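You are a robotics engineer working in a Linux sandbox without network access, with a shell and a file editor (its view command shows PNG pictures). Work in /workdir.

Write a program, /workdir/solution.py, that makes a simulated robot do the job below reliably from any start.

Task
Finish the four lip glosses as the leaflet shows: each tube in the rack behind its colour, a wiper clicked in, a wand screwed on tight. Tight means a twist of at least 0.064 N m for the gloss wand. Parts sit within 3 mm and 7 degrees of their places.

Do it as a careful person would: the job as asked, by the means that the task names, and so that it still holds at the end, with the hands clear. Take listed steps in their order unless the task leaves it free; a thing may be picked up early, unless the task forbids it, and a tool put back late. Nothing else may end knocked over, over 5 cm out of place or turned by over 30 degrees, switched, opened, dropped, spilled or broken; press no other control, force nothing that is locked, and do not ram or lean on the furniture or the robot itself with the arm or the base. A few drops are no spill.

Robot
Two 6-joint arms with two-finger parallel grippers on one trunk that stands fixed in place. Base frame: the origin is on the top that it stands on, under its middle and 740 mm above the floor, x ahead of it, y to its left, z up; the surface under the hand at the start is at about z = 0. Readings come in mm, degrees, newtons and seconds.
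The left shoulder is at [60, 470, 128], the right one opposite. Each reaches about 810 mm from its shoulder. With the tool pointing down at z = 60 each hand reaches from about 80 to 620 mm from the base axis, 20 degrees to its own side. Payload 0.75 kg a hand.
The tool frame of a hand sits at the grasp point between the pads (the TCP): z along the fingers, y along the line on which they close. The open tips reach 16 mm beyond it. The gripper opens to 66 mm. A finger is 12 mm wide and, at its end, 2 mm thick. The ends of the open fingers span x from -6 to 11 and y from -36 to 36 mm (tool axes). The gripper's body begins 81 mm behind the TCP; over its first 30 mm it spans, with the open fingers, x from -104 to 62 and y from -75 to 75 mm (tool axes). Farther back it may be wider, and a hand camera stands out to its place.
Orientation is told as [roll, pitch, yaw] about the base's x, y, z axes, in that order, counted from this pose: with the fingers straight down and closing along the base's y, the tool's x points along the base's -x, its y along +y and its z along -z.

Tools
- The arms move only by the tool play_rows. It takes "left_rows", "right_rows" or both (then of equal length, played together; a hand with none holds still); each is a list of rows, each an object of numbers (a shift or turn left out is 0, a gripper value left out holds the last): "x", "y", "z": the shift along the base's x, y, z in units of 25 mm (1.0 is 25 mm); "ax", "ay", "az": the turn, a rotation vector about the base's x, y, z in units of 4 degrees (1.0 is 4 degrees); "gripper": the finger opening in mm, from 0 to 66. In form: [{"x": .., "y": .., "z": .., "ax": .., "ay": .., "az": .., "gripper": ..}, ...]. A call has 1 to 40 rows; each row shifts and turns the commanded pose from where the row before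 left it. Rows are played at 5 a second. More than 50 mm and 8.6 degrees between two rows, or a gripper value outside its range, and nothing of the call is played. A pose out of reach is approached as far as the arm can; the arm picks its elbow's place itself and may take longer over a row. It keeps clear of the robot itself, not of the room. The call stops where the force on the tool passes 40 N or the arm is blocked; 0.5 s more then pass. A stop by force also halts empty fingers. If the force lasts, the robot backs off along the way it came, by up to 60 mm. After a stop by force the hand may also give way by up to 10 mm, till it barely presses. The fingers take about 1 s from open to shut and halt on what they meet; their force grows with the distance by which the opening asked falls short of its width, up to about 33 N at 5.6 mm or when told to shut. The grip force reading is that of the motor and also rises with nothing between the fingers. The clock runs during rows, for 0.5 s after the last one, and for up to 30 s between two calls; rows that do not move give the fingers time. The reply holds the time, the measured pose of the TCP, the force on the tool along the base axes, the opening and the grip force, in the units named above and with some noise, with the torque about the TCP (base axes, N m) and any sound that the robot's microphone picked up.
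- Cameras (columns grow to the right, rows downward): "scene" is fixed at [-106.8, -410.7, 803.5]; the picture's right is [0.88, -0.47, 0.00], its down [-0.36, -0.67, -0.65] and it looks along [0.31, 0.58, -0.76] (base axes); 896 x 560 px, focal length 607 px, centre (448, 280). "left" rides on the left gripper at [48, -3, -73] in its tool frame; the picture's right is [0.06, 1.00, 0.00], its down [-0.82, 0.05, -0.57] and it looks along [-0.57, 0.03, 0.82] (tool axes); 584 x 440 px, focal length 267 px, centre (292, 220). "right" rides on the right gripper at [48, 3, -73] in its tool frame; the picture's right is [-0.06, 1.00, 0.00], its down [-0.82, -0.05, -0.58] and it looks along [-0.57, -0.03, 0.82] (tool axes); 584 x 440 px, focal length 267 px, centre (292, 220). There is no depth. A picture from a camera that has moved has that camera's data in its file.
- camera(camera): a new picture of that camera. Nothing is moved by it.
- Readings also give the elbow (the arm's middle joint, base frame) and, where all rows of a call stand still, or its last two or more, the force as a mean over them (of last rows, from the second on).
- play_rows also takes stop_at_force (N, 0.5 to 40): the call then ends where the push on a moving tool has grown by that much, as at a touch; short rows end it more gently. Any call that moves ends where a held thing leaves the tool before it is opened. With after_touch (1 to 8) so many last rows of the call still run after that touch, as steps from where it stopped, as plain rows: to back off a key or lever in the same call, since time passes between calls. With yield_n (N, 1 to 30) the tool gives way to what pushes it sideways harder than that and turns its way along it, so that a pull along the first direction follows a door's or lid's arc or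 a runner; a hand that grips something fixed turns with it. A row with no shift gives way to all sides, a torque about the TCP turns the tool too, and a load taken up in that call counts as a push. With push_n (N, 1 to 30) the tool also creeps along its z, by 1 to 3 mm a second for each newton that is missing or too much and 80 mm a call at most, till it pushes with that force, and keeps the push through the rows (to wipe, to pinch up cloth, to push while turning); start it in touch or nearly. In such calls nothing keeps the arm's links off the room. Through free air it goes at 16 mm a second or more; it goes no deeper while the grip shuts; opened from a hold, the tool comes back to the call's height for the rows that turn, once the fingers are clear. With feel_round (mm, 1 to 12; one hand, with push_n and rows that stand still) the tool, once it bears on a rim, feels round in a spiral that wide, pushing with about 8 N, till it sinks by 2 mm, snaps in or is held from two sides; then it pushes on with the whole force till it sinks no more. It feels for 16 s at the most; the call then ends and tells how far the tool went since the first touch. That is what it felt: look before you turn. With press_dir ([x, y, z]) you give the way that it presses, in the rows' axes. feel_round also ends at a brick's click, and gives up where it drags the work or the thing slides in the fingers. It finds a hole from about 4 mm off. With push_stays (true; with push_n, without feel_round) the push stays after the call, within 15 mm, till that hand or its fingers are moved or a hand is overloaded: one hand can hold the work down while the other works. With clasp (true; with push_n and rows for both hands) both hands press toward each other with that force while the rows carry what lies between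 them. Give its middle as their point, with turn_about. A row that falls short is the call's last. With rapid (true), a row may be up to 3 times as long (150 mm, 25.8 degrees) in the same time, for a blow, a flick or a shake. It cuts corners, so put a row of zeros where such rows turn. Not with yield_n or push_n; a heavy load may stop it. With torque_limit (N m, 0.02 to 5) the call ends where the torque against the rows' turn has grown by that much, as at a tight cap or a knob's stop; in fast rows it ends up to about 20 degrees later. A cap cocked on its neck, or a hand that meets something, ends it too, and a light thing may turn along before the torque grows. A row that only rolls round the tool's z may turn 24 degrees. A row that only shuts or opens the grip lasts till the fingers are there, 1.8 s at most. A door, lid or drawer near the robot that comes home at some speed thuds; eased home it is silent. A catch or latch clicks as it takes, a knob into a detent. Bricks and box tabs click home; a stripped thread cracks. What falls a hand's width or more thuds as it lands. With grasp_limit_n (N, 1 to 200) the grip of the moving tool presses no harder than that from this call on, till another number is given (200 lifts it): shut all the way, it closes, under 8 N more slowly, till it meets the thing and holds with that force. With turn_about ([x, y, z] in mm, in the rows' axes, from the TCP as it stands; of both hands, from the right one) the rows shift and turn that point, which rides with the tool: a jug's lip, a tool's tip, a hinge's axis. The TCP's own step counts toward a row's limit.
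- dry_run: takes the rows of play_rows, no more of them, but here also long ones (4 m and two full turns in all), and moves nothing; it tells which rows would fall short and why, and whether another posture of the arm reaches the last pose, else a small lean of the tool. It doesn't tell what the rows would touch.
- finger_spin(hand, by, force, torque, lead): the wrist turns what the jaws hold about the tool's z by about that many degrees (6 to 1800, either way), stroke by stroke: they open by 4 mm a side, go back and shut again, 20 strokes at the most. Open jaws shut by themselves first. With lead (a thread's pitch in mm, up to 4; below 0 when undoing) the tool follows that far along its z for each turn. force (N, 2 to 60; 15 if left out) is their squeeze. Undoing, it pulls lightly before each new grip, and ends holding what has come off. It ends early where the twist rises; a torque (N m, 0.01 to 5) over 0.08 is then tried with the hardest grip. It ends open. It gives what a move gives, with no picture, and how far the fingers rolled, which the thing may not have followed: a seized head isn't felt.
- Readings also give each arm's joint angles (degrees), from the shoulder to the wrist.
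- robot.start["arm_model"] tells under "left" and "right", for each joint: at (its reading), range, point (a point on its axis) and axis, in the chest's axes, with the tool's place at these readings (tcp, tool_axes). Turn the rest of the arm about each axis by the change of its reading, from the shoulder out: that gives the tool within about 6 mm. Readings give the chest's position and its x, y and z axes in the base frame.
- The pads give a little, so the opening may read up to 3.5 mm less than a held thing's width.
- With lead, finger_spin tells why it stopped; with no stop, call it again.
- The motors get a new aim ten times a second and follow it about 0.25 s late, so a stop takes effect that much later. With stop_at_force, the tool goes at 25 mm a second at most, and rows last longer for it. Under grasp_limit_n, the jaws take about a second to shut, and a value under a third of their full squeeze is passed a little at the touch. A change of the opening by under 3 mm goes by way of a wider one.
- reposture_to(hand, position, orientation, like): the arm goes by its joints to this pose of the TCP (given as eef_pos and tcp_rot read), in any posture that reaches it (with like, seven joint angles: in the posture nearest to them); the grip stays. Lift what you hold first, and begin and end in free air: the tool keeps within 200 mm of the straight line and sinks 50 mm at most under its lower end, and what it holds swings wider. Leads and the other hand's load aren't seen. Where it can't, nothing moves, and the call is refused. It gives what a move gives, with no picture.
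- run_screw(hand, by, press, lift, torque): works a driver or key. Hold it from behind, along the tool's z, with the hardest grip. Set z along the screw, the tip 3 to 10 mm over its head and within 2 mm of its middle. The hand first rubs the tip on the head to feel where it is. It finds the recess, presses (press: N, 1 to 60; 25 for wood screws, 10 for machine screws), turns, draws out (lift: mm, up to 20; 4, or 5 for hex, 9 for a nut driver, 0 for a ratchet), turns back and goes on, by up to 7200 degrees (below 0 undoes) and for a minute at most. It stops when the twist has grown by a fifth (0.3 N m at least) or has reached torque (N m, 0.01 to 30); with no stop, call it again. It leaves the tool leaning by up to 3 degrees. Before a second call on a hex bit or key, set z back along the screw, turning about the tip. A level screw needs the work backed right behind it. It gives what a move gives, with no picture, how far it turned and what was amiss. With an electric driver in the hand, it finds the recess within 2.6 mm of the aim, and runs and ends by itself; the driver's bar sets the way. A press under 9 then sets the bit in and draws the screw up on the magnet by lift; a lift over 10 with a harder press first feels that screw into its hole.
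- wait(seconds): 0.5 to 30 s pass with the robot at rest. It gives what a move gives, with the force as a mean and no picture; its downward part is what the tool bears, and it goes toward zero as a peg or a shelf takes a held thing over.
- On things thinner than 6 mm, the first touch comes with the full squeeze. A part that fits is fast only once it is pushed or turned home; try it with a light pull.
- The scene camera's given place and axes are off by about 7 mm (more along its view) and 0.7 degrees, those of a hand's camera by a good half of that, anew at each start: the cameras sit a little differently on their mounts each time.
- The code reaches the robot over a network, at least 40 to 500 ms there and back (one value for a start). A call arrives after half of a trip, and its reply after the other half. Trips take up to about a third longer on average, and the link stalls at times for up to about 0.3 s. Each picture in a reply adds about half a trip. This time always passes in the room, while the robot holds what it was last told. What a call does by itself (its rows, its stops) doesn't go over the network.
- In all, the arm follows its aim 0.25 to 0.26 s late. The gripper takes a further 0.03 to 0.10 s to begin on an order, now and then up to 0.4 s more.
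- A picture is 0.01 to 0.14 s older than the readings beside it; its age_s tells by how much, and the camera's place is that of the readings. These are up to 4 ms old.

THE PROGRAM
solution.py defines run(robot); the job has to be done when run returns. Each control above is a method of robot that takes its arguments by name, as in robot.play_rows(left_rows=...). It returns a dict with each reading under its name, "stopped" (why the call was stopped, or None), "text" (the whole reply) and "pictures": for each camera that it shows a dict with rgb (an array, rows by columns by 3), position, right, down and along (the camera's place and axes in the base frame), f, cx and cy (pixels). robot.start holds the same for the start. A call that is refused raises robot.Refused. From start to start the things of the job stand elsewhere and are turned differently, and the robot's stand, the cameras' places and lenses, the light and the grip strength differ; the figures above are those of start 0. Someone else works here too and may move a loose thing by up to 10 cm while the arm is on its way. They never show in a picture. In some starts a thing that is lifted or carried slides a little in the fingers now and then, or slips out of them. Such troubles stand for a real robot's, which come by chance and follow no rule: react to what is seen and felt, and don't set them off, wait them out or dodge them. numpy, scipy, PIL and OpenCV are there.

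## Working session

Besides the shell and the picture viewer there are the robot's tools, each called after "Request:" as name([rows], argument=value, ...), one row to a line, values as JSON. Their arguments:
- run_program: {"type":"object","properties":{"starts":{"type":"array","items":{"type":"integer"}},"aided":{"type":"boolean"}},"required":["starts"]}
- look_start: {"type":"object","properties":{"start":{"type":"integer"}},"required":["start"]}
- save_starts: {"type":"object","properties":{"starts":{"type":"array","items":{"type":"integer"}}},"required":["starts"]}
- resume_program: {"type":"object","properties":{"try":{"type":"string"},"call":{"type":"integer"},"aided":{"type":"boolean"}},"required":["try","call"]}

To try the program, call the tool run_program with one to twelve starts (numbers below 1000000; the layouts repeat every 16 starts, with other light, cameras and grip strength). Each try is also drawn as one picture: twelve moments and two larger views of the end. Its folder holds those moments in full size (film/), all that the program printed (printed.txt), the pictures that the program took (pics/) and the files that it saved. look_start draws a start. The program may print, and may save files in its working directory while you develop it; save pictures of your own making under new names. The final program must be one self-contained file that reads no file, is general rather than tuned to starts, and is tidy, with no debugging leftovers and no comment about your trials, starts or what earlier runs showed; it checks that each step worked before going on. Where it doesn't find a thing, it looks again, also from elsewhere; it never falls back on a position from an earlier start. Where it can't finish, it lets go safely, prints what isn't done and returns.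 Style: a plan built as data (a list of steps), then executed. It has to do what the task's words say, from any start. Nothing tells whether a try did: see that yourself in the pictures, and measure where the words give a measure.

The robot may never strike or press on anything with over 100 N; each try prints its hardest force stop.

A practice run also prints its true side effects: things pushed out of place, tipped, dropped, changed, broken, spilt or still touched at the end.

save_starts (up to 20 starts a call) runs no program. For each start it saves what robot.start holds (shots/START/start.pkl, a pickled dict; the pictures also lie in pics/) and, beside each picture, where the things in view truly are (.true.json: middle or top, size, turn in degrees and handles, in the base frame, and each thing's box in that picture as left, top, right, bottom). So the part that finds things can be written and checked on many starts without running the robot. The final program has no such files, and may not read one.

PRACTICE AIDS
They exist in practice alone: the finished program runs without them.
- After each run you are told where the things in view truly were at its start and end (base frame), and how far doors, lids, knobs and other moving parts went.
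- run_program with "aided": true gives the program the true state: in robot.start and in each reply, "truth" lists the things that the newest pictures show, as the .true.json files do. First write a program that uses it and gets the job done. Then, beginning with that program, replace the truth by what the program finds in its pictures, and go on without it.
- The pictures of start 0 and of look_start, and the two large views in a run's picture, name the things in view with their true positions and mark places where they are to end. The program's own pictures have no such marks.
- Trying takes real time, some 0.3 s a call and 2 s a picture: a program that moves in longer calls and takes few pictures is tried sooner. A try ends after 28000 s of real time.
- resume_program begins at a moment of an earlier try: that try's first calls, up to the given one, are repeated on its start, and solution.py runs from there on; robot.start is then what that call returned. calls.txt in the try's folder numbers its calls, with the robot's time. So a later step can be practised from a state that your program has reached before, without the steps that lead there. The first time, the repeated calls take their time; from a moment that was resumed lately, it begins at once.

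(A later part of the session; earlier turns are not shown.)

```bash
cd /workdir; cat src/10_base.py src/20_arm.py
```

```text
"""Assemble four lip glosses: tubes into the rack, wipers into the tubes, wands screwed on.

Lengths are in mm, angles in degrees, places in the robot's base frame.
"""
import collections
import copy
import itertools

import cv2
import numpy as np
from scipy.spatial.transform import Rotation

UP = np.array([0.0, 0.0, 1.0])
FINGERS_DOWN = np.diag([-1.0, 1.0, -1.0])


class Trouble(Exception):
    """A step did not work out; the text tells what was seen or felt."""


# ---------------------------------------------------------------- geometry

def turn(vector):
    return Rotation.from_rotvec(np.array(vector, float), degrees=True).as_matrix()


def turn_of(matrix):
    return Rotation.from_matrix(matrix).as_rotvec(degrees=True)


def about_z(angle):
    return turn([0, 0, angle])


def norm(vector):
    return np.linalg.norm(vector, axis=-1)


def unit(vector):
    return vector / (norm(vector)[..., None] + 1e-12)


def heading(vector):
    return np.degrees(np.arctan2(vector[1], vector[0]))


def wrap(angle, period=360.0):
    return (angle + period / 2) % period - period / 2


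def angle_between(a, b):
    return np.degrees(np.arccos(np.clip(unit(a) @ unit(b), -1, 1)))


def swing(a, b):
    """The shortest turn that takes the direction a to the direction b."""
    axis = np.cross(a, b)
    if norm(axis) < 1e-9:
        axis = np.cross(a, [0.6, 0.8, 0.0])
    return turn(unit(axis) * angle_between(a, b))


def at_height(point, z):
    return np.array([point[0], point[1], z], float)


def hand_axes(facing, lean=0.0):
    """Tool axes with the camera looking toward `facing` and the fingers leaning that way."""
    return about_z(facing) @ turn([0, -lean, 0]) @ FINGERS_DOWN


class Pose:
    """A place and a set of axes."""

    def __init__(self, place, axes=None):
        self.place = np.array(place, float)
        self.axes = np.eye(3) if axes is None else np.array(axes, float)

    def __matmul__(self, other):
        return Pose(self.outer(other.place), self.axes @ other.axes)

    @property
    def axis(self):
        return self.axes[:, 2]

    def inverse(self):
        return Pose(-self.place @ self.axes, self.axes.T)

    def outer(self, points):
        return np.asarray(points, float) @ self.axes.T + self.place

    def inner(self, points):
        return (np.asarray(points, float) - self.place) @ self.axes

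    def shifted(self, shift):
        return Pose(self.place + shift, self.axes)

    def nudged(self, change):
        return Pose(self.place + change[:3], turn(change[3:]) @ self.axes)

    def change_to(self, other):
        return np.r_[other.place - self.place, turn_of(other.axes @ self.axes.T)]


def stack(poses):
    """Many poses as one, for the kinematics."""
    return Pose([pose.place for pose in poses], [pose.axes for pose in poses])


def ring(radius, *heights):
    angles = np.linspace(0, 2 * np.pi, 32, endpoint=False)
    return np.array([[radius * np.cos(a), radius * np.sin(a), z] for z in heights for a in angles])


def box(xs, ys, zs):
    return np.array(list(itertools.product(xs, ys, zs)), float)


def block(xs, ys, zs, rounded=False):
    """A box, or the upright cylinder within it: the pose of its middle, its half sizes, and which it is."""
    spans = np.array([xs, ys, zs], float)
    return Pose(spans.mean(1)), np.ptp(spans, axis=1) / 2, rounded


def rod(radius, zs, x=0.0, y=0.0):
    return block((x - radius, x + radius), (y - radius, y + radius), zs, True)


def placed(blocks, pose):
    return [(pose @ middle, half, rounded) for middle, half, rounded in blocks]


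class Solids:
    """Blocks that stand in the way of a hand or of a line of sight."""

    def __init__(self, blocks):
        poses, halves, rounded = zip(*blocks)
        self.halves, self.rounded = np.array(halves, np.float32).T, np.array(rounded)
        self.axes = np.array([pose.axes for pose in poses], np.float32).transpose(1, 2, 0).reshape(3, -1)
        self.origins = np.array([pose.inverse().place for pose in poses], np.float32).T

    def inner(self, points):
        flat = np.asarray(points, np.float32).reshape(-1, 3) @ self.axes
        return flat.reshape(np.shape(points)[:-1] + self.origins.shape) + self.origins

    def distance(self, points):
        """From each point to the nearest block; below zero inside one."""
        spans = np.abs(self.inner(points))
        spans[..., 0, self.rounded] = np.hypot(spans[..., 0, self.rounded], spans[..., 1, self.rounded])
        spans[..., 1, self.rounded] = 0
        beyond = spans - self.halves
        return (np.sqrt((np.maximum(beyond, 0) ** 2).sum(-2)) + np.minimum(beyond.max(-2), 0)).min(-1)

    def hide(self, eye, points):
        """Whether a block lies between the eye and each point, by more than a graze."""
        start = self.inner(eye)
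        way = self.inner(points + 3 * unit(eye - points)) - start + 1e-4
        first, second = (-self.halves - start) / way, (self.halves - start) / way
        enters, leaves = np.minimum(first, second).max(-2), np.maximum(first, second).min(-2)
        return ((enters < leaves) & (enters < 1) & (leaves > 0)).any(-1)
# ---------------------------------------------------------------- arms

JOINTS = [0, 1, 3, 4, 5, 6]
LINKS = np.array([[0, 0, 0], [59.5, 0, 300], [0, 0, 200], [0, 0, 100], [0, 0, 104.8], [0, 0, 95]])
LAG = np.array([0.26, 0.48, 0.38, 0.12, 0.05, 0.18])      # by which a joint trails its command
MOUNTS = {"left": Pose([48, -2.87, -73], turn([-28.11, -26.48, 83.59])),
          "right": Pose([48, 2.87, -73], turn([-26.86, -28.55, 90.17]))}
OFFSET, SAG, BASE, LENS = slice(0, 6), slice(6, 8), slice(8, 10), slice(10, 16)
SPREAD = np.array([3, 3, 3, 3, 3, 3, 0.25, 0.25, 0.5, 0.5, 4, 4, 4, 0.4, 0.4, 0.4])
OPEN = 66.0


def eased(steps):
    """Shares of a way, in at least so many steps, that start and end gently."""
    t = np.linspace(0, 1, int(np.nan_to_num(steps) * 1.3) + 3)[1:]
    return (t + t * t * (3 - 2 * t)) / 2


class Chain:
    """The kinematics of one arm: waist, shoulder, elbow, and a wrist whose three axes meet in a point."""

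    def __init__(self, model, chest):
        self.shoulder = np.array(model["point"][1]) + chest
        self.limits = np.array(model["range"])[JOINTS] + [4, -4]
        self.limits[3:5] = [-150, 150], [15, self.limits[4, 1]]      # well clear of a flip of the wrist
        self.sense = np.sign(model["axis"][0][2])
        self.axes = np.array([[0, 0, self.sense], [0, 1, 0]])[[0, 1, 1, 0, 1, 0]]
        self.cross = np.cross(np.eye(3), self.axes[:, None])

    def forward(self, q):
        """Tool place, tool axes, joint points and joint axes, for one posture or a stack of them."""
        angles = np.radians(q)[..., None, None]
        turns = np.eye(3) + np.sin(angles) * self.cross + (1 - np.cos(angles)) * (self.cross @ self.cross)
        frame = np.broadcast_to(np.eye(3), turns.shape[:-3] + (3, 3))
        place, points, axes = self.shoulder + frame @ np.zeros(3), [], []
        for j in range(6):
            points.append(place)
            axes.append(frame @ self.axes[j])
            frame = frame @ turns[..., j, :, :]
            place = place + frame @ LINKS[j]
        return place, frame, np.stack(points, -2), np.stack(axes, -2)

    def pose(self, q):
        return Pose(*self.forward(q)[:2])

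    def inverse(self, place, axes):
        """The elbow-up joint angles for a tool pose or a stack of them; not numbers where it is too far."""
        reach = place - axes @ LINKS[4:].sum(0) - self.shoulder
        upper, fore = norm(LINKS[1]), norm(LINKS[2] + LINKS[3])
        crank, waist = np.arctan2(LINKS[1, 0], LINKS[1, 2]), np.arctan2(reach[..., 1], reach[..., 0])
        cosine = (norm(reach) ** 2 - upper ** 2 - fore ** 2) / (2 * upper * fore)
        bend = np.arccos(np.where(np.abs(cosine) < 1, cosine, np.nan))
        rise = np.arctan2(norm(reach[..., :2]), reach[..., 2]) - np.arctan2(np.sin(bend), upper / fore + cosine)
        forearm = Rotation.from_euler("ZY", np.stack([waist, np.nan_to_num(rise + bend)], -1)).as_matrix()
        rest = np.swapaxes(forearm, -1, -2) @ axes
        twist, roll = np.arctan2(rest[..., 1, 2], rest[..., 0, 2]), np.arctan2(rest[..., 2, 1], -rest[..., 2, 0])
        angles = [waist, rise - crank, bend + crank, twist, np.arccos(np.clip(rest[..., 2, 2], -1, 1)), roll]
        return np.degrees(np.stack(angles, -1)) * self.axes.sum(1)

    def allows(self, q):
        return np.all((q > self.limits[:, 0]) & (q < self.limits[:, 1]), -1) & (q[..., 2] > 24)

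    def aim(self, q):
        """The pose to command for a posture: the soft joints hang below their command under the arm's weight."""
        place, _, points, axes = self.forward(q)
        elbow, wrist, tool = ((axes * np.cross(point - points, UP)).sum(1) for point in (points[2], points[4], place))
        droop = np.array([0, 1.02 * elbow[1] + 0.58 * wrist[1], 0.77 * wrist[2], 0.9 * tool[3], 0.9 * tool[4], 0])
        return self.pose(q + droop / 400)

    def jacobian(self, q, point):
        """How a point that rides on the tool shifts and turns with each joint."""
        place, frame, points, axes = self.forward(q)
        shifts = np.radians(np.cross(axes, place + frame @ np.array(point, float) - points))
        return np.vstack([shifts.T, axes.T])


class Arm:
    """One arm: where it truly is, given its readings and the calibration, and how to move it."""

    def __init__(self, robot, name):
        self.robot, self.name = robot, name
        self.side = 1 if name == "left" else -1
        self.chain = Chain(robot.start["arm_model"][name], np.array(robot.start["chest position"]).round())
        self.shoulder = self.chain.shoulder
        self.errors = np.zeros(len(SPREAD))
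        self.lead = np.zeros(6)
        self.mat_colours = []
        self.snaps = 0
        self.load = None      # the part in the fingers, with its pose in the tool's axes
        self.read(robot.start)
        self.picture_bias = self.tool_in(robot.start["pictures"][name]).place - self.reading.place

    def read(self, reply):
        angles = Rotation.from_euler("xyz", reply[self.name + "_tcp_rot"], degrees=True)
        self.reading = Pose(reply[self.name + "_eef_pos"], angles.as_matrix() @ FINGERS_DOWN)
        self.q = self.chain.inverse(self.reading.place, self.reading.axes)
        self.width = reply[self.name + "_width"]
        self.force = np.array(reply[self.name + "_contact_force"])
        self.twist = np.array(reply[self.name + "_ft_torque"]) @ self.reading.axis

    def tool_in(self, picture):
        axes = Rotation.from_matrix(np.array([picture["right"], picture["down"], picture["along"]]).T)
        return Pose(picture["position"], axes.as_matrix()) @ MOUNTS[self.name].inverse()

    def look(self):
        picture = self.robot.camera(camera=self.name)["pictures"][self.name]
        tool = self.tool_in(picture)
        return View(self, self.chain.inverse(tool.place - self.picture_bias, tool.axes), picture)

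    def joint_errors(self, q, errors):
        """What the joints truly have beyond their readings: fixed offsets and a sag under weight."""
        points = self.chain.forward(q)[2]
        outward = unit((points[..., 4, :] - points[..., 1, :]) * [1, 1, 0])[..., None, :]
        levers = ((points[..., 5:6, :] - points[..., 1:3, :]) * outward).sum(-1) / 400
        sag = np.zeros(np.shape(q))
        sag[..., 1:3] = errors[SAG] * levers
        return errors[OFFSET] + sag

    def tool_at(self, q, errors):
        place, axes = self.chain.forward(q + self.joint_errors(q, errors))[:2]
        return place + np.r_[errors[BASE], 0], axes

    def mount(self, errors=None):
        return MOUNTS[self.name].nudged((self.errors if errors is None else errors)[LENS])

    def pose(self, q=None):
        return Pose(*self.tool_at(self.q if q is None else q, self.errors))

    def joints_for(self, goal):
        """The readings at which the tool is truly at the goal, or at each of a stack of goals."""
        q = self.chain.inverse(goal.place - np.r_[self.errors[BASE], 0], goal.axes)
        return q - self.joint_errors(q - self.errors[OFFSET], self.errors)

    def call(self, rows, **options):
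        reply = self.robot.play_rows(**{self.name + "_rows": rows}, **options)
        self.read(reply)
        self.snaps += "snap" in str(reply.get("heard"))
        return reply["stopped"]

    def play(self, path, width=None, touching=False, **options):
        """Lead the joints along a path of readings, each commanded ahead by its lag. Tells why it stopped.

        What a move falls short by is made up in the next one, unless the tool may be touching something.
        """
        if not np.isfinite(path).all():
            raise Trouble(f"the {self.name} arm does not reach that far")
        start, last, lead = self.q, self.q, self.lead
        command, rows = self.chain.aim(start + lead), []
        for q in path:
            lead = np.where(np.abs(q - last) > 0.02, np.sign(q - last) * LAG, np.clip(lead, -0.6 * LAG, 0.6 * LAG))
            target = self.chain.aim(q + lead)
            change = command.change_to(target)
            pieces = int(max(norm(change[:3]) / 48, norm(change[3:]) / 8.4)) + 1
            row = dict(zip(("x", "y", "z", "ax", "ay", "az"), (change / [25, 25, 25, 4, 4, 4] / pieces).tolist()))
            if width is not None:
                row["gripper"] = float(width)
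            rows += [row] * pieces
            command, last = target, q
        rows.append({"x": 0.0})
        for i in range(0, len(rows), 40):
            stopped = self.call(rows[i:i + 40], **options)
            if stopped:
                self.lead = np.zeros(6)
                return stopped
        moved = ((self.q - start) * np.sign(lead) > 0.3) & (np.abs(lead) == LAG)
        trailing = last + lead - self.q
        self.lead = trailing if touching else np.where(moved, lead, np.clip(trailing, -LAG, LAG))
        return None

    def follow(self, path, width=None, touching=False):
        stopped = self.play(path, width, touching)
        if stopped:
            raise Trouble(f"the {self.name} arm was stopped: {stopped}")

    def line(self, q, goal, step=30.0):
        """A path that takes the tool straight from a posture to the goal."""
        start = self.pose(q)
        change = start.change_to(goal)
        shares = eased(max(norm(change[:3]) / step, norm(change[3:]) / 6))
        return np.array([self.joints_for(start.nudged(share * change)) for share in shares])

    def sweep(self, q, end):
        """A path on which all joints turn evenly from one posture to another."""
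        apart = self.pose(q).change_to(self.pose(end))
        return q + np.outer(eased(max(norm(apart[:3]) / 40, np.abs(end - q).max() / 7)), end - q)

    def go(self, goal, step=30.0, width=None):
        self.follow(self.line(self.q, goal, step), width)

    def miss(self, goal, point):
        pose = self.pose()
        return np.r_[goal.outer(point) - pose.outer(point), pose.change_to(goal)[3:]]

    def settle(self, goal, point, across=0.7, height=1.0, angle=1.5, tries=6):
        """Work a point of the tool onto its goal, by the readings."""
        tolerance = np.array([across, height, angle])
        for _ in range(tries):
            step, miss = self.joints_for(goal) - self.q, self.miss(goal, point)
            if np.all([norm(miss[:2]), abs(miss[2]), norm(miss[3:])] < tolerance):
                break
            if norm(miss[:3]) < 2.5 and norm(miss[3:]) < angle:
                step = self.trim(miss, point, np.repeat(tolerance, [2, 1, 3]))
            self.follow(self.q + np.outer(eased(norm(miss[:3]) / 8), step))

    def trim(self, miss, point, tolerance):
        """The joint step for a last small miss: few joints, and none turned back without need."""
        jacobian = self.chain.jacobian(self.q + self.errors[OFFSET], point) / tolerance[:, None]
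        wanted, best = miss / tolerance, (np.inf, None)
        for used in list(itertools.product((False, True), repeat=6))[1:]:
            used, step = np.array(used), np.zeros(6)
            step[used] = np.linalg.lstsq(jacobian[:, used], wanted, rcond=None)[0]
            scatter = (0.03 + 0.06 * np.abs(np.sign(step) * LAG - self.lead)) * used
            cost = norm(jacobian @ step - wanted) ** 2 + ((jacobian * scatter) ** 2).sum()
            if cost < best[0]:
                best = (cost, step)
        return best[1]

    def grip(self, width, squeeze=200):
        self.call([{"gripper": float(width)}, {"x": 0.0}], grasp_limit_n=squeeze)
        return self.width
```

```bash
cd /workdir; cat src/30_view.py src/40_calibration.py src/45_things.py
```

```text
# ---------------------------------------------------------------- pictures

MAT = np.array([116, 130, 116], np.float32)      # pictures are balanced to give the mat this colour


def light(rgb):
    return rgb[..., 1]


def dark(rgb):
    return -rgb[..., 1]


def green(rgb):
    return rgb[..., 1] - (rgb[..., 0] + rgb[..., 2]) / 2


def not_green(rgb):
    return -green(rgb)


def copper(rgb):
    return rgb[..., 0] - rgb[..., 2] + np.maximum(rgb[..., 1] - 200, 0)


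def white(rgb):
    return 2 * rgb[..., 1] - rgb[..., 2]


def vivid(rgb):
    return np.maximum(rgb[..., 0], rgb[..., 2]) - rgb[..., 1]


def glass(rgb):
    """Any change of colour counts as an edge."""
    return rgb


def share(channel, rgb):
    """A colour channel as a share of the brightness, so that shade does not change it."""
    return channel(rgb) / (rgb.max(-1) + 15)


def finger(width, side, back):
    """Corners of a finger in tool axes, from its tip to `back` mm behind it."""
    tip = np.array([[8.3, -0.17, 16.07], [-1.38, -0.17, 16.07], [8.3, 1.91, 16.07], [-1.38, 1.91, 16.07]])
    taper = np.array([[0.202, 0.1, -1], [-0.359, 0.1, -1], [0.202, 0.434, -1], [-0.359, 0.434, -1]])
    return (np.vstack([tip, tip + back * taper]) + [0, width / 2, 0]) * [1, side, 1]


class View:
    """A picture of a hand's camera, with the joint readings at which it was taken."""

    def __init__(self, arm, q, picture):
        self.arm, self.q, self.width = arm, q, arm.width
        self.focal, self.middle = picture["f"], np.array([picture["cx"], picture["cy"]]) - 0.5
        rgb = picture["rgb"].astype(np.float32)
        few = rgb[::4, ::4].reshape(-1, 3)
        mat = few[(share(green, few) > 0.035) & (light(few) > 60)]
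        if len(mat) > 500:
            arm.mat_colours.append(np.median(mat, 0))
        glare = np.clip((rgb.min(-1, keepdims=True) - 215) / 40, 0, 1)
        self.rgb = rgb * (MAT / np.median(arm.mat_colours or [MAT], 0)).astype(np.float32) * (1 - glare) + 255 * glare
        self.errors = None
        self.aim()

    def aim(self):
        """Bring the camera's pose, and what the fingers hide, up to date with the calibration."""
        if self.errors is self.arm.errors:
            return
        self.errors, self.tool = self.arm.errors, self.arm.pose(self.q)
        self.camera = self.tool @ self.arm.mount()
        self.hidden = np.zeros(self.rgb.shape[:2], np.uint8)
        for side in (1, -1):
            knuckle = box((-45, 19), side * (self.width / 2 + np.array([8, 90])), (-30, -45))
            for solid in (finger(self.width, side, 66), knuckle):
                self.hidden |= self.silhouette(self.tool.outer(solid))
        self.hidden = cv2.dilate(self.hidden, np.ones((7, 7)))

    def pixels(self, points):
        seen = self.camera.inner(points)
        return seen[..., :2] / np.maximum(seen[..., 2:], 5) * self.focal + self.middle

    def rays(self, pixels):
        slopes = (np.asarray(pixels, float) - self.middle) / self.focal
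        return unit(np.concatenate([slopes, np.ones_like(slopes[..., :1])], -1) @ self.camera.axes.T)

    def hit(self, pixels, z):
        """Where the rays through these pixels meet the level z."""
        rays = self.rays(pixels)
        return self.camera.place + rays * (z - self.camera.place[2]) / np.minimum(rays[..., 2:], -0.05)

    def sample(self, pixels, image=None):
        image = self.rgb if image is None else image
        grid = np.reshape(pixels, (-1, np.shape(pixels)[-2], 2)).astype(np.float32)
        values = cv2.remap(image, grid, None, cv2.INTER_LINEAR, borderMode=cv2.BORDER_REPLICATE)
        return values.reshape(np.shape(pixels)[:-1] + image.shape[2:])

    def shows(self, pixels, margin=3, fingers=True):
        inside = np.all((pixels > margin) & (pixels < np.array(self.rgb.shape[1::-1]) - 1 - margin), -1)
        return inside & (self.sample(pixels, self.hidden) == 0) if fingers else inside

    def silhouette(self, points):
        hull = cv2.convexHull(np.clip(self.pixels(points) * 16, -1e5, 1e5).round().astype(np.int32))
        return cv2.fillConvexPoly(np.zeros(self.rgb.shape[:2], np.uint8), hull, 1, shift=4)

    def outline(self, points):
        """Points round the outline of a convex solid, and the outward directions there in the picture."""
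        pixels = self.pixels(points)
        first = cv2.convexHull(pixels.astype(np.float32), returnPoints=False)[:, 0]
        second = np.roll(first, -1)
        sides = pixels[second] - pixels[first]
        ends = np.r_[0, np.cumsum(norm(sides))]
        marks = np.linspace(0, ends[-1], int(np.clip(ends[-1] / 2.5, 16, 120)), endpoint=False)
        side, part = np.divmod(np.interp(marks, ends, np.arange(len(ends))), 1)
        side = side.astype(int) % len(first)
        along = points[first][side] + part[:, None] * (points[second] - points[first])[side]
        return along, unit(sides[side]) @ [[0, -1], [1, 0]]

    def edges(self, pixels, normals, channel, reach):
        """Seek, along each normal, the step by which the channel falls outward. Gives offsets and sizes."""
        offsets = np.arange(-reach - 1.5, reach + 1.6, 0.5)
        lines = pixels[:, None] + normals[:, None] * offsets[:, None]
        beside = (normals @ [[0, 0.8], [-0.8, 0]])[:, None]
        profile = channel(self.sample(lines - beside) + self.sample(lines) + self.sample(lines + beside)) / 3
        fall = profile[:, :-2] - profile[:, 2:]
        fall = cv2.GaussianBlur(fall, (5, 1), 1.0)
        if fall.ndim == 3:
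            fall = norm(fall) / 2
        before, here, after = fall[:, :-2], fall[:, 1:-1], fall[:, 2:]
        peaks = here * (here >= before) * (here >= after) * np.exp(-(offsets[2:-2] / (1.2 * reach)) ** 2)
        best = np.arange(len(pixels)), peaks.argmax(1)
        bend = np.minimum(before - 2 * here + after, -1e-6)[best]
        offset = offsets[2:-2][best[1]] + 0.25 * np.clip((before - after)[best] / bend, -2, 2)
        return offset, np.where(peaks[best] > 0, here[best], 0)

    def trace(self, shape, pose, reach, screens=None, fingers=True):
        """Match a shape's outlines with edges: its points, their edges' pixels, normals and strengths, a count."""
        pieces = []
        for solid, channel in shape:
            if np.ptp(solid[:, 2]) > 0 or unit(self.camera.place - pose.place) @ pose.axis > 0.2:
                points, normals = self.outline(pose.outer(solid))
                pieces.append((points, self.pixels(points), normals, channel))
        found, count = [np.zeros((0, 8))], 0
        for points, pixels, normals, channel in pieces:
            shown = self.shows(pixels, fingers=fingers)
            if screens:
                shown &= ~screens.hide(self.camera.place, points)
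            for _, rim, outward, other in pieces:
                if other is channel and rim is not pixels:
                    shown &= ((pixels[:, None] - rim) * outward).sum(-1).max(1) > 1
            offset, size = self.edges(pixels, normals, channel, reach)
            good = shown & (size > 1.5)
            found.append(np.c_[pose.inner(points), pixels + normals * offset[:, None], normals, size][good])
            count += shown.sum()
        found = np.vstack(found)
        return found[:, :3], found[:, 3:5], found[:, 5:7], np.minimum(found[:, 7] / 7, 1), count


def fit(views, shape, guess, spread, reaches=(6, 4, 2.5, 2), screens=None, fingers=True):
    """Fit a shape's pose to pictures. `spread` tells how far it may shift and turn in its own axes.

    Gives the pose and the share of the outline that lies on edges.
    """
    spread, change, pose = np.array(spread, float), np.zeros(6), guess
    for reach in reaches:
        traces = [view.trace(shape, pose, reach, screens, fingers) for view in views]
        strengths = np.concatenate([trace[3] for trace in traces])
        for _ in range(3):
            misses, slopes = [], []
            for view, (points, pixels, normals, _, _) in zip(views, traces):
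                seen = view.camera.inner(pose.outer(points))
                across = (normals * seen[:, :2]).sum(1) / seen[:, 2]
                push = np.c_[normals, -across] * view.focal / seen[:, 2:] @ view.camera.axes.T @ guess.axes
                lever = points @ pose.axes.T @ guess.axes
                slopes.append(np.c_[push, np.radians(np.cross(lever, push))] * spread)
                misses.append(((pixels - view.middle) * normals).sum(1) - across * view.focal)
            misses, slopes = np.concatenate(misses), np.vstack(slopes)
            weighted = slopes.T * strengths / (1 + (misses * 3 / reach) ** 2)
            change += np.linalg.solve(weighted @ slopes + np.eye(6), weighted @ misses - change)
            pose = guess @ Pose((change * spread)[:3], turn((change * spread)[3:]))
    return pose, strengths @ np.exp(-misses ** 2 / 1.5) / max(sum(trace[4] for trace in traces), 12)
# ---------------------------------------------------------------- calibration

class Calibration:
    """Learns each arm's joint offsets and camera mount from what the cameras see of things at rest.

    A sighting ties points of a body to pixels. A body keeps one placement (x, y, turn) for as long
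    as nothing touches it and the sightings agree; the fingertips are points of the tool itself.
    """

    def __init__(self, arms):
        self.arms = arms
        self.postures = {arm: [] for arm in arms}
        self.rows = {arm: np.zeros((0, 10)) for arm in arms}
        self.placements = np.zeros((0, 3))
        self.resting = {}
        self.cost = 0.0

    def record(self, view, placement, points, pixels, normals, sigma):
        self.postures[view.arm].append(view.q)
        labels = np.tile([len(self.postures[view.arm]) - 1, placement, view.focal / sigma], (len(points), 1))
        rows = np.c_[labels, points, (pixels - view.middle) / view.focal, normals]
        self.rows[view.arm] = np.vstack([self.rows[view.arm], rows])

    def see_fingers(self, views):
        """Sight the fingers' straight edges in the mean of some pictures: they tell how the camera sits."""
        view = copy.copy(views[-1])
        view.rgb = np.mean([each.rgb for each in views], 0)
        shape = [(finger(view.width, side, 22), dark) for side in (1, -1)]
        points, normals = map(np.vstack, zip(*(view.outline(view.tool.outer(solid)) for solid, _ in shape)))
        shifts = box(*[np.arange(-14, 14.1, 1.5)] * 2, np.arange(-18, 18.1, 3)) @ view.tool.axes.T
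        pixels = view.pixels(points + shifts[:, None])
        inside, outside = (np.minimum(light(view.sample(pixels + step * normals)), 90) for step in (-3, 3))
        guess = view.tool.shifted(shifts[(outside - inside).sum(1).argmax()])
        pose, score = fit([view], shape, guess, [6, 6, 6, 0.4, 0.4, 0.4], (6, 4, 3, 2), fingers=False)
        points, pixels, normals, _, _ = view.trace(shape, pose, 2, fingers=False)
        good = (points[:, 2] > -5) & (norm(view.pixels(pose.outer(points)) - pixels) < 0.8)
        if score < 0.55:
            raise Trouble(f"the {view.arm.name} camera does not show its fingers clearly")
        self.record(view, -1, points[good], pixels[good], normals[good], 0.6)
        self.solve()

    def see(self, view, body, pose, points, pixels, sigma=0.3):
        """Sight points of a body. It gets a new placement unless they agree with the one it has."""
        points, pixels = np.repeat(points, 2, 0), np.repeat(pixels, 2, 0)
        normals = np.tile(np.eye(2), (len(points) // 2, 1))
        before = [arm.errors for arm in self.arms], self.placements, self.rows[view.arm], self.cost
        if body in self.resting:
            self.record(view, self.resting[body], points, pixels, normals, sigma)
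            if self.solve() < before[3] + 20 + 2.5 * len(points):
                return self.pose_of(body)
            errors, self.placements, self.rows[view.arm], _ = before
            for arm, old in zip(self.arms, errors):
                arm.errors = old
        self.record(view, self.place(body, pose), points, pixels, normals, sigma)
        self.solve()
        return self.pose_of(body)

    def see_outline(self, views, thing, screens):
        """Sight a thing's outline in all pictures that show it well."""
        placement = self.place(thing.kind, thing.pose)
        for view in views:
            view.aim()
            pose, score = fit([view], thing.kind.shape, thing.pose, [4, 4, 3, 0.7, 0.7, 1], (8, 5, 3, 2), screens)
            points, pixels, normals, _, count = view.trace(thing.kind.shape, pose, 2, screens)
            good = np.flatnonzero(norm(view.pixels(pose.outer(points)) - pixels) < 1)[::2]
            if score > 0.6 and count > 30 and norm(view.camera.place - pose.place) < 520:
                self.record(view, placement, points[good], pixels[good], normals[good], 1.0)
        self.solve()

    def place(self, body, pose):
        self.resting[body] = len(self.placements)
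        self.placements = np.vstack([self.placements, [*pose.place[:2], heading(pose.axes[:, 0])]])
        return self.resting[body]

    def pose_of(self, body):
        x, y, angle = self.placements[self.resting[body]]
        return Pose([x, y, 0], about_z(angle))

    def touched(self):
        self.resting = {}

    def misses(self, arm, errors, placements):
        rows = self.rows[arm]
        posture, placement = rows[:, :2].astype(int).T
        weight, points, slopes, normals = rows[:, 2], rows[:, 3:6], rows[:, 6:8], rows[:, 8:]
        x, y, angle = np.vstack([placements, np.zeros(3)])[placement].T
        flat = (points[:, 0] + 1j * points[:, 1]) * np.exp(1j * np.radians(angle))
        place, axes = arm.tool_at(np.array(self.postures[arm]), errors)
        outer = np.c_[flat.real + x, flat.imag + y, points[:, 2]] - place[posture]
        seen = arm.mount(errors).inner(np.where(placement[:, None] < 0, points, (outer[:, None] @ axes[posture])[:, 0]))
        return ((seen[:, :2] / seen[:, 2:] - slopes) * normals).sum(1) * weight

    def solve(self):
        """Gauss-Newton over both arms' errors and all placements. Gives the cost that is left."""
        count = len(SPREAD)
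        first = count * len(self.arms)
        for _ in range(10):
            prior = np.r_[np.tile(SPREAD, len(self.arms)) ** -2.0, np.full(self.placements.size, 1e-6)]
            offsets = np.r_[np.concatenate([arm.errors for arm in self.arms]), np.zeros(self.placements.size)]
            matrix, pull, self.cost = np.diag(prior), -prior * offsets, prior @ offsets ** 2
            for i, arm in enumerate(self.arms):
                if not len(self.rows[arm]):
                    continue
                misses = self.misses(arm, arm.errors, self.placements)
                slopes = np.zeros((len(misses), len(prior)))
                for j, step in enumerate(np.eye(count) * 1e-3):
                    slopes[:, i * count + j] = (self.misses(arm, arm.errors + step, self.placements) - misses) * 1e3
                placement = self.rows[arm][:, 1].astype(int)
                for j, step in enumerate(np.eye(3) * 1e-3):
                    slope = (self.misses(arm, arm.errors, self.placements + step) - misses) * 1e3
                    slopes[np.flatnonzero(placement >= 0), first + 3 * placement[placement >= 0] + j] = slope[placement >= 0]
                softness = np.sqrt(1 + misses ** 2 / 4)
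                matrix, pull = matrix + slopes.T / softness @ slopes, pull - slopes.T / softness @ misses
                self.cost += 8 * (softness - 1).sum()
            step = np.linalg.solve(matrix, pull)
            for i, arm in enumerate(self.arms):
                arm.errors = arm.errors + step[i * count:(i + 1) * count]
            self.placements = self.placements + step[first:].reshape(-1, 3)
            if step @ pull < 0.05:
                break
        return self.cost
# ---------------------------------------------------------------- the things of the job

COLOURS = {"pink": (1.0, 0.60, 0.80), "orange": (1.0, 0.58, 0.32), "red": (1.0, 0.24, 0.30), "purple": (0.80, 0.38, 1.0)}
TUBE_HUES = {"pink": -19, "orange": 12, "red": -1, "purple": -77}
WORK_RADIUS = 580.0
RACK_TOP = 27.0
DOTS = box((-78, -26, 26, 78), (-18.2,), (RACK_TOP,))
POCKETS = DOTS + [0, 27, 0]
DOT = [(ring(8, 0), vivid)]
NESTS, PEGS, HOLES = (box((-81, -27, 27, 81), (y,), (z,)) for y, z in ((45, 64), (-55, 27), (-20, 91)))
TRAY_FLOOR = block((-120, 120), (-120, 120), (0, 5))


class Kind:
    """What a kind of thing looks like and what room it takes. A part's origin is the middle of its top."""

    def __init__(self, name, shape, blocks, **facts):
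        self.name, self.shape, self.blocks = name, shape, blocks
        self.__dict__.update(facts)


class Thing:
    def __init__(self, kind, pose, colour=None):
        self.kind, self.pose, self.colour = kind, pose, colour
        self.stray = False

    def blocks(self):
        return placed(self.kind.blocks, self.pose)

    def heart(self):
        return self.pose.outer([0, 0, -self.kind.heart])

    def landmarks(self):
        """Points that a good picture of a part shows."""
        return self.pose.outer(ring(self.kind.width / 3, *np.linspace(0, -0.5 * self.kind.length, 3))[::8])

    def upright(self):
        return self.pose.axis[2] > 0.85

    def balls(self):
        """Balls (x, y, z, radius) that stand for a part's bulk."""
        balls = []
        for middle, half, _ in self.blocks():
            radius = min(half)
            sides = [np.linspace(radius - size, size - radius, int(2 * (size - radius) / max(radius, 3)) + 2) for size in half]
            points = np.unique(box(*sides), axis=0)
            points = points[norm(points[:, :2]) < half[0] - radius + 0.5]
            balls.append(np.c_[middle.outer(points), np.full(len(points), radius)])
        return np.vstack(balls)


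RACK = Kind("rack",
            [(ring(8, 0) + dot, vivid) for dot in DOTS]
            + [(box((-103.7, 103.7), (-30.75, 30.75), (0, RACK_TOP)), not_green)],
            [block((-103.7, 103.7), (-30.75, 30.75), (0, RACK_TOP))])
TRAY_SHAPE = [(box((-120, 120), (-120, 120), (0, 7)), not_green)]
TUBE_TRAY = Kind("tube tray", TRAY_SHAPE,
                 [TRAY_FLOOR, block((-104, 104), (28, 62), (0, 11.7)), block((-100, 100), (-62, -48), (0, 14.7))]
                 + [rod(2.5, (14, 22), x, y) for x, y, _ in PEGS])
WAND_TRAY = Kind("wand tray", TRAY_SHAPE,
                 [TRAY_FLOOR, block((-108, 108), (-37, -3), (50, 55))]
                 + [block((x - 2, x + 2), (-37, -3), (0, 50)) for x in (-106, 106)])
LEAFLET = Kind("leaflet", [], placed([block((-5, 60), (-215, 215), (0, 295))], Pose([0, 0, 0], turn([0, 24, 0]))))

# length and width; heart: depth of the part that stands out in pictures; depth: where the pads take it;
# pad: which point of the pads does; squeeze: in N; spins: the grasps round its axis; lying: its tilt at rest.
TUBE = Kind("tube",
            [(ring(7.75, 0), light), (ring(5.35, 0), dark), (box((-8.55, 8.55), (-8.55, 8.55), (-17.5, -56)), vivid)],
            [rod(7.75, (-12, 0)), block((-11, 11), (-11, 11), (-59, -12))],
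            length=59, width=22, heart=36, depth=23, pad=(3, 0, 11), squeeze=200, spins=range(0, 360, 90), lying=90, sure=0.4)
WIPER = Kind("wiper",
             [(ring(7.25, 0, -3), white), (np.vstack([ring(4.9, -3, -9.5), ring(3.3, -12)]), white), (ring(5.4, 0), dark)],
             [rod(7.25, (-3, 0)), rod(4.9, (-12, -3))],
             length=12, width=14.5, heart=2, depth=1.5, pad=(3.5, 0, 13.2), squeeze=12, spins=range(0, 360, 15), lying=76, sure=0.53)
WAND = Kind("wand",
            [(ring(11.3, -1.3, -36), glass), (ring(1.8, -37, -78), glass)],
            [rod(11.3, (-36, 0)), rod(2, (-78, -36))],
            length=78, width=22.6, heart=18, depth=19, pad=(3, 0, 11), squeeze=200, spins=range(0, 360, 15), lying=90, sure=0.5)
SLOTS = {TUBE: (TUBE_TRAY, NESTS), WIPER: (TUBE_TRAY, PEGS), WAND: (WAND_TRAY, HOLES)}
```

```bash
cd /workdir; cat src/50_find.py src/60_room.py
```

```text
# ---------------------------------------------------------------- finding things

CELL = 4.0
GRID = box(np.arange(20, 620, CELL), np.arange(-600, 600, CELL), (0,)).reshape(150, 300, 3)


def colour_gaps(rgb):
    return norm(np.array(list(COLOURS.values())) - rgb / rgb.max())


def find_dots(view):
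    """The coloured dots that a picture shows on the level of the rack's top: colour and pixel of each."""
    mask = share(vivid, cv2.GaussianBlur(view.rgb, (0, 0), 0.8)) > 0.22
    dots = []
    for contour in cv2.findContours(mask.astype(np.uint8), cv2.RETR_LIST, cv2.CHAIN_APPROX_NONE)[0]:
        pixels = contour[:, 0].astype(float)
        points = view.hit(pixels, RACK_TOP)
        radii = norm(points - points.mean(0))
        if len(pixels) < 14 or not 5.5 < radii.mean() < 11 or radii.std() > 0.16 * radii.mean():
            continue
        if norm(points.mean(0)) > WORK_RADIUS:
            continue
        pose, score = fit([view], DOT, Pose(points.mean(0)), [2, 2, 15, 0, 0, 0], (3, 2))
        colours = view.sample(view.pixels(pose.outer(ring(4, 0))))
        gaps = colour_gaps(np.median(colours, 0))
        if score > 0.7 and gaps.min() < 0.3 and view.shows(pixels, 1).mean() > 0.85:
            dots.append((list(COLOURS)[gaps.argmin()], view.pixels(pose.place)))
    return dots


def lay_flat(model, points):
    """The pose on the table that takes the model's points to these, and the worst gap that is left."""
    a, b = ((each - each.mean(0))[:, :2] @ [1, 1j] for each in (model, points))
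    axes = about_z(np.degrees(np.angle(np.vdot(a, b))))
    pose = Pose(at_height(points.mean(0) - axes @ model.mean(0), 0), axes)
    return pose, norm(pose.outer(model) - points).max()


def find_rack(view, order=None):
    """The rack's pose, its colours in order, and the dots that it was found by. None if it is not seen.

    Until the order is known, all four dots must show, and the pockets' side is told by the rack's body.
    """
    dots = find_dots(view)
    for count in (4, 3, 2) if order else (4,):
        best = None
        for chosen in itertools.combinations(dots, count):
            names, pixels = [name for name, _ in chosen], np.array([pixel for _, pixel in chosen])
            if len(set(names)) < count:
                continue
            points = view.hit(pixels, RACK_TOP)
            along = np.argsort(norm(points - points[norm(points - points[0]).argmax()]))
            for colours in [order] if order else [[names[i] for i in way] for way in (along, along[::-1])]:
                model = DOTS[[colours.index(name) for name in names]]
                pose, gap = lay_flat(model, points)
                body = view.pixels(pose.outer(box(np.linspace(-100, 100, 21), (-28, 0, 26), (RACK_TOP,))))
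                bare = share(green, view.sample(body))[view.shows(body)] > 0.05
                if gap < 3 + 0.07 * np.ptp(model[:, 0]) and len(bare) and bare.mean() < 0.4:
                    if best is None or bare.mean() + gap / 50 < best[0]:
                        best = bare.mean() + gap / 50, pose, colours, model, pixels
        if best:
            return best[1:]
    return None


def marks(view, kind):
    """How much each pixel looks like a thing of this kind."""
    rgb = view.rgb
    if kind is WIPER:
        rims = cv2.morphologyEx(rgb.min(-1), cv2.MORPH_TOPHAT, np.ones((9, 9)))
        return np.clip((rims - 20) / 20, 0, 2.5)
    if kind is LEAFLET:
        return 1.0 * (light(rgb) > 115) * (np.abs(share(green, rgb)) < 0.045) - (share(green, rgb) > 0.06)
    if kind in (TUBE, WAND):
        return np.clip(share(vivid if kind is TUBE else copper, rgb) * 12 - 1.6, 0, 1)
    return np.clip(share(not_green, rgb) / 0.06, -1, 1)


def level_maps(views, kind, levels, known=(), ground=None):
    """How much each cell of the grid looks like a thing of this kind, at each level, by all pictures.

    What the known blocks cover in a picture is left out, and so is all that lies off the ground's cells.
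    """
    total, count = 0.0, 0.7
    for view in views:
        free = np.pad(1 - view.hidden[7:-7, 7:-7], 7).astype(np.float32)
        for middle, half, _ in known:
            free *= 1 - view.silhouette(middle.outer(box(*np.outer(half + 1.5, [-1, 1]))))
        if ground is not None:
            pixels = np.indices(free.shape[::-1]).T
            free *= view.sample((view.hit(pixels, 0) - GRID[0, 0])[..., 1::-1] / CELL, ground)
        image = cv2.GaussianBlur(np.dstack([marks(view, kind).astype(np.float32) * free, free]), (0, 0), 3)
        steep = unit(GRID - view.camera.place)[..., 2] < -0.5
        seen = view.sample(np.array([view.pixels(GRID + [0, 0, z]) for z in levels]), image)
        total, count = total + steep * seen[..., 0], count + steep * seen[..., 1]
    return total / count


def find_patch(evidence, half, headings):
    """The pose of the rectangle whose rim best parts the evidence from its lack, and how well it does."""
    around = box(*[np.arange(-60, 61) * CELL] * 2, (0,)).reshape(121, 121, 3)
    best = (None, -np.inf)
    for angle in headings:
        beyond = (np.abs(around @ about_z(angle))[..., :2] - half).max(-1)
        kernel = np.clip(-beyond / CELL, -1, 1) * (np.abs(beyond) < 24)
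        match = cv2.filter2D(evidence, -1, kernel / np.abs(kernel).sum(), borderType=cv2.BORDER_CONSTANT)
        if match.max() > best[1]:
            best = Pose(GRID.reshape(-1, 3)[match.argmax()], about_z(angle)), match.max()
    return best


def find_leaflet(views):
    """The leaflet's pose: the middle of its foot, with x pointing the way that it leans."""
    pose, score = find_patch(level_maps(views, LEAFLET, [2])[0], (40, 210), np.arange(-30, 31, 1.5))
    if score < 0.3:
        raise Trouble("the leaflet is not in the pictures")
    return pose @ Pose([-40, 0, 0])


def find_trays(views):
    """The poses of the two trays, but for quarter turns."""
    evidence, poses = level_maps(views, TUBE_TRAY, [5])[0], []
    for _ in range(2):
        pose, score = find_patch(evidence, (120, 120), range(0, 90, 3))
        if score < 0.45:
            raise Trouble("a tray is not in the pictures")
        evidence[np.abs(pose.inner(GRID)).max(-1) < 120] = -0.5
        poses.append(fit(best_views(views, pose.place), TRAY_SHAPE, pose, [6, 6, 0, 0, 0, 3], (8, 5, 3))[0])
    return poses


def best_views(views, point, screens=None, count=5):
    """The pictures that show a point largest."""
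    def usable(view):
        shown = view.shows(view.pixels(point + ring(8, 0)), 5).mean() > 0.8
        return shown and not (screens and screens.hide(view.camera.place, point))

    return sorted(filter(usable, views), key=lambda view: norm(view.camera.place - point))[:count]


def blobs(views, kind, known):
    """Points over the mat or a tray at which many pictures show something like this kind of part."""
    ground = cv2.medianBlur((np.abs(level_maps(views, TUBE_TRAY, [3])[0]) > 0.5).astype(np.uint8), 3)
    ground = cv2.morphologyEx(ground, cv2.MORPH_CLOSE, np.ones((21, 21)))
    levels = np.arange(8, 98, 6) if kind is not WIPER else np.r_[7:38:5, 57:73:5]
    votes = level_maps(views, kind, levels, known, ground) * ground
    points = GRID + np.multiply.outer(levels, UP)[:, None, None]
    points, votes = points[votes > 0.2], votes[votes > 0.2]
    free = (Solids(known).distance(points) > 1) & (norm(points) < WORK_RADIUS)
    points, votes, found = points[free], votes[free], []
    while len(points) and len(found) < 6:
        gaps = norm(points - points[votes.argmax()])
        found.append(np.average(points[gaps < 16], 0, np.maximum(votes[gaps < 16] - 0.8 * votes.max(), 0)))
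        points, votes = points[gaps > 24], votes[gaps > 24]
    return found


def inner_colours(views, part):
    inside = part.heart() + np.outer(np.linspace(-12, 12, 9), part.pose.axis)
    return np.vstack([view.sample(view.pixels(inside)) for view in views])


def match(views, kind, guesses, spread, screens, reaches=(8, 5, 3, 2)):
    """Fit a part from each of some guesses. Gives the best, and how well its edges and its colour agree."""
    if not views:
        return Thing(kind, guesses[0]), 0.0
    pose, score = max((fit(views, kind.shape, guess, spread, reaches, screens) for guess in guesses),
                      key=lambda found: found[1])
    part = Thing(kind, pose)
    if kind is not WIPER:
        rgb = inner_colours(views, part)
        score *= min(1, 1.6 * np.mean((share(vivid if kind is TUBE else copper, rgb) > 0.14) | (rgb.min(-1) > 190)))
    return part, score


def match_stray(views, kind, heart, screens):
    """Fit a part of which only the place is known, standing or lying any way, as long as something bears it."""
    attitudes = [about_z(angle) @ turn([0, kind.lying, 0]) for angle in range(0, 360, 30)]
    attitudes += [about_z(angle) for angle in ((0, 30, 60) if kind is TUBE else (0,))] + [turn([180, 0, 0])]
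    spread = [4, 4, 4, 12, 12, 12 if kind is TUBE else 0]

    def merit(found):
        balls = found[0].balls()
        gap = (screens.distance(balls[:, :3]) - balls[:, 3]).min()
        return found[1] / (1 + (max(abs(gap) - 3, 0) / 8) ** 2) * (0.85 if found[0].pose.axis[2] < -0.5 else 1)

    rough = [match(views[:4], kind, [Pose(heart + kind.heart * axes[:, 2], axes)], spread, screens, (7, 4))
             for axes in attitudes]
    fine = [match(views, kind, [part.pose], spread, screens, (5, 3, 2)) for part, _ in sorted(rough, key=merit)[-5:]]
    pose = max(fine, key=merit)[0].pose
    slides = [pose @ Pose(UP * kind.length * step) for step in (-0.18, -0.09, 0, 0.09, 0.18)]
    best = max((match(views, kind, [slid], spread, screens, (5, 3, 2)) for slid in slides), key=merit)
    return best[0], merit(best)


def tube_hue(views, tube):
    rgb = inner_colours(views, tube)
    r, g, b = np.median(rgb[share(vivid, rgb) >= np.percentile(share(vivid, rgb), 60)], 0)
    return np.degrees(np.arctan2(0.87 * (g - b), r - (g + b) / 2))
# ---------------------------------------------------------------- room for the hands

CLEAR = 112.0      # between jobs, a hand and its load stay above this height
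ROOM = [block((-400, 1200), (-900, 900), (-100, 0)), rod(28, (0, 600)), rod(55, (0, 50))]
ROOM += [rod(radius, (0, top), 60, y) for radius, top in ((110, 25), (65, 110)) for y in (-470, 470)]
HAND_BODY = [((-45, 20), (-72, 72), (-78, -50)), ((-100, 58), (-71, 71), (-136, -85)), ((30, 68), (-20, 20), (-96, -66))]


def hand_balls(width, load=None):
    """Balls (x, y, z, radius) in the tool's axes that cover the hand and its load."""
    balls = [load.balls()] if load else []
    for back, side in itertools.product((0, 4, 8, 13, 19, 26, 34, 43, 54, 66), (1, -1)):
        corners = finger(width, side, back)[4:]
        points = np.vstack([corners, (corners[0::2] + corners[1::2]) / 2])
        balls.append(np.c_[points, np.full(6, 0.3 + 0.04 * back)])
    for spans in HAND_BODY:
        points = box(*(np.linspace(low, high, int((high - low) / 26) + 2) for low, high in spans))
        points = points[np.any((points == np.min(spans, 1)) | (points == np.max(spans, 1)), 1)]
        balls.append(np.c_[points, np.full(len(points), 8)])
    return np.vstack(balls)


def clearance(arm, q, balls, solids):
    """How far the hand and the forearm stay from the solids, for each of a stack of postures."""
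    place, axes = arm.tool_at(q, arm.errors)
    points = place[..., None, :] + balls[:, :3] @ np.swapaxes(axes, -1, -2)
    elbow, _, wrist, flange = np.moveaxis(arm.chain.forward(q)[2][..., 2:, :], -2, 0)
    limb = np.stack([(wrist + flange) / 2] + [wrist + part * (elbow - wrist) for part in (0, 0.2, 0.4)], -2)
    return np.minimum((solids.distance(points) - balls[:, 3]).min(-1), solids.distance(limb).min(-1) - 45)


def strain(arm, q):
    """How awkward each posture is: twisted, stretched or near a joint's end. Infinite if it is out of range."""
    margins = np.nan_to_num(np.minimum(q - arm.chain.limits[:, 0], arm.chain.limits[:, 1] - q)).clip(0)
    cost = np.abs(q[..., 3]) / 70 + np.abs(q[..., 5]) / 300 + 3 * np.exp(-margins / 7).sum(-1)
    return np.where(arm.chain.allows(q), cost + 3 * np.exp((24 - q[..., 2]) / 12), np.inf)


def raised(pose, balls, height=CLEAR):
    """The tool's pose straight above this one at which all of the balls clear the height."""
    return pose.shifted(UP * max(0, height - (pose.outer(balls[:, :3])[:, 2] - balls[:, 3]).min()))


def in_sight(arm, tools, points, width, solids):
    """What share of the points the camera has in plain sight, from each of a stack of tool poses."""
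    mount = arm.mount()
    local = (points - tools.place[:, None]) @ tools.axes
    seen, rays = mount.inner(local), local - mount.place
    shown = np.all(np.abs(seen[..., :2]) < seen[..., 2:] * [1.0, 0.75], -1)
    at_tips = mount.place + rays * (16 - mount.place[2]) / np.maximum(rays[..., 2:], 1)
    shown &= (at_tips[..., 0] > 11) | (np.abs(at_tips[..., 1]) < width / 2 - 2)
    if arm.load:
        shown &= ~Solids(arm.load.blocks()).hide(mount.place, local)
    eyes = tools.place + tools.axes @ mount.place
    return (shown & ~solids.hide(eyes[:, None], points + 0 * eyes[:, None])).mean(-1)


def poses_around(arm, point, height):
    """Tool poses on a level from which the camera looks at a point, from all sides."""
    poses = []
    for facing, lean in itertools.product(range(0, 360, 30), (-20, -5, 10, 25)):
        axes = hand_axes(facing, lean)
        eye, ray = axes @ arm.mount().place, axes @ turn([0, -12, 0]) @ UP
        poses.append(Pose(point + ray * (height + eye[2] - point[2]) / ray[2] - eye, axes))
    return poses


def poses_beside(pose, steps):
    """Tool poses that are shifted a little from this one, on the level."""
    across = about_z(heading(pose.axes[:, 1]))
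    return [pose.shifted(across @ shift) for shift in box(steps, steps, (0,))]


def way_out(part, solids):
    """The shifts by which a part is drawn clear of what lies over it, before it is lifted."""
    if part.upright():
        return [0 * UP]
    balls, best = part.balls(), (-np.inf, None)
    for draw in (0, 15, 30, 45, 60):
        shifts = [0 * UP, 4 * UP, 4 * UP + draw * unit(part.pose.axis * [1, 1, 0])] if draw else [0 * UP]
        path = np.vstack([np.linspace(a, b, 25) for a, b in zip(shifts, shifts[1:] + [shifts[-1] + 75 * UP])])
        gaps = (solids.distance(balls[:, :3] + path[:, None]) - balls[:, 3]).min(-1)
        merit = min(gaps.min() - min(gaps[0], 0), 0) + 0.2 * min(gaps[-18:].min(), 6) - draw / 100
        if merit > best[0]:
            best = merit, shifts
    return best[1]


def hold_of(kind, lean):
    """A part's pose in the tool's axes when the fingers take it at this lean to its axis."""
    axes = hand_axes(0, lean)
    return Pose(-kind.depth * UP - axes @ kind.pad, axes).inverse()


def best_spin(arm, thing, hold, shifts, opening, solids):
    """Of the ways to turn a grasp round a part's axis, the cost and the spin of the best.

    The open hand must be free where it holds the part, along the shifts, and from there straight up.
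    """
    balls, carried = hand_balls(opening), hand_balls(opening, Thing(thing.kind, hold))
    tools = {spin: thing.pose @ Pose(0 * UP, about_z(spin)) @ hold.inverse() for spin in thing.kind.spins}
    tools = {spin: tool for spin, tool in tools.items() if tool.axis[2] < -0.2}
    if not tools:
        return np.inf, None
    shifts = shifts + [shifts[-1] + UP * rise for rise in (8, 20, 40)]
    q = np.array([arm.joints_for(stack([tool.shifted(shift) for shift in shifts] + [raised(tool.shifted(shifts[-1]), carried)]))
                  for tool in tools.values()])
    costs = strain(arm, q).max(1) + np.where(np.ptp(q, axis=1).max(1) < 70, 0, np.inf)
    for i in np.flatnonzero(np.isfinite(costs)):
        gap = clearance(arm, q[i], balls, solids).min()
        costs[i] += 16 / (gap + 2) if gap > 0 else 8 + 8 * gap ** 2 - 4 * gap if gap > -2.5 else np.inf
    return costs.min(), list(tools)[costs.argmin()] if np.isfinite(costs.min()) else None
```

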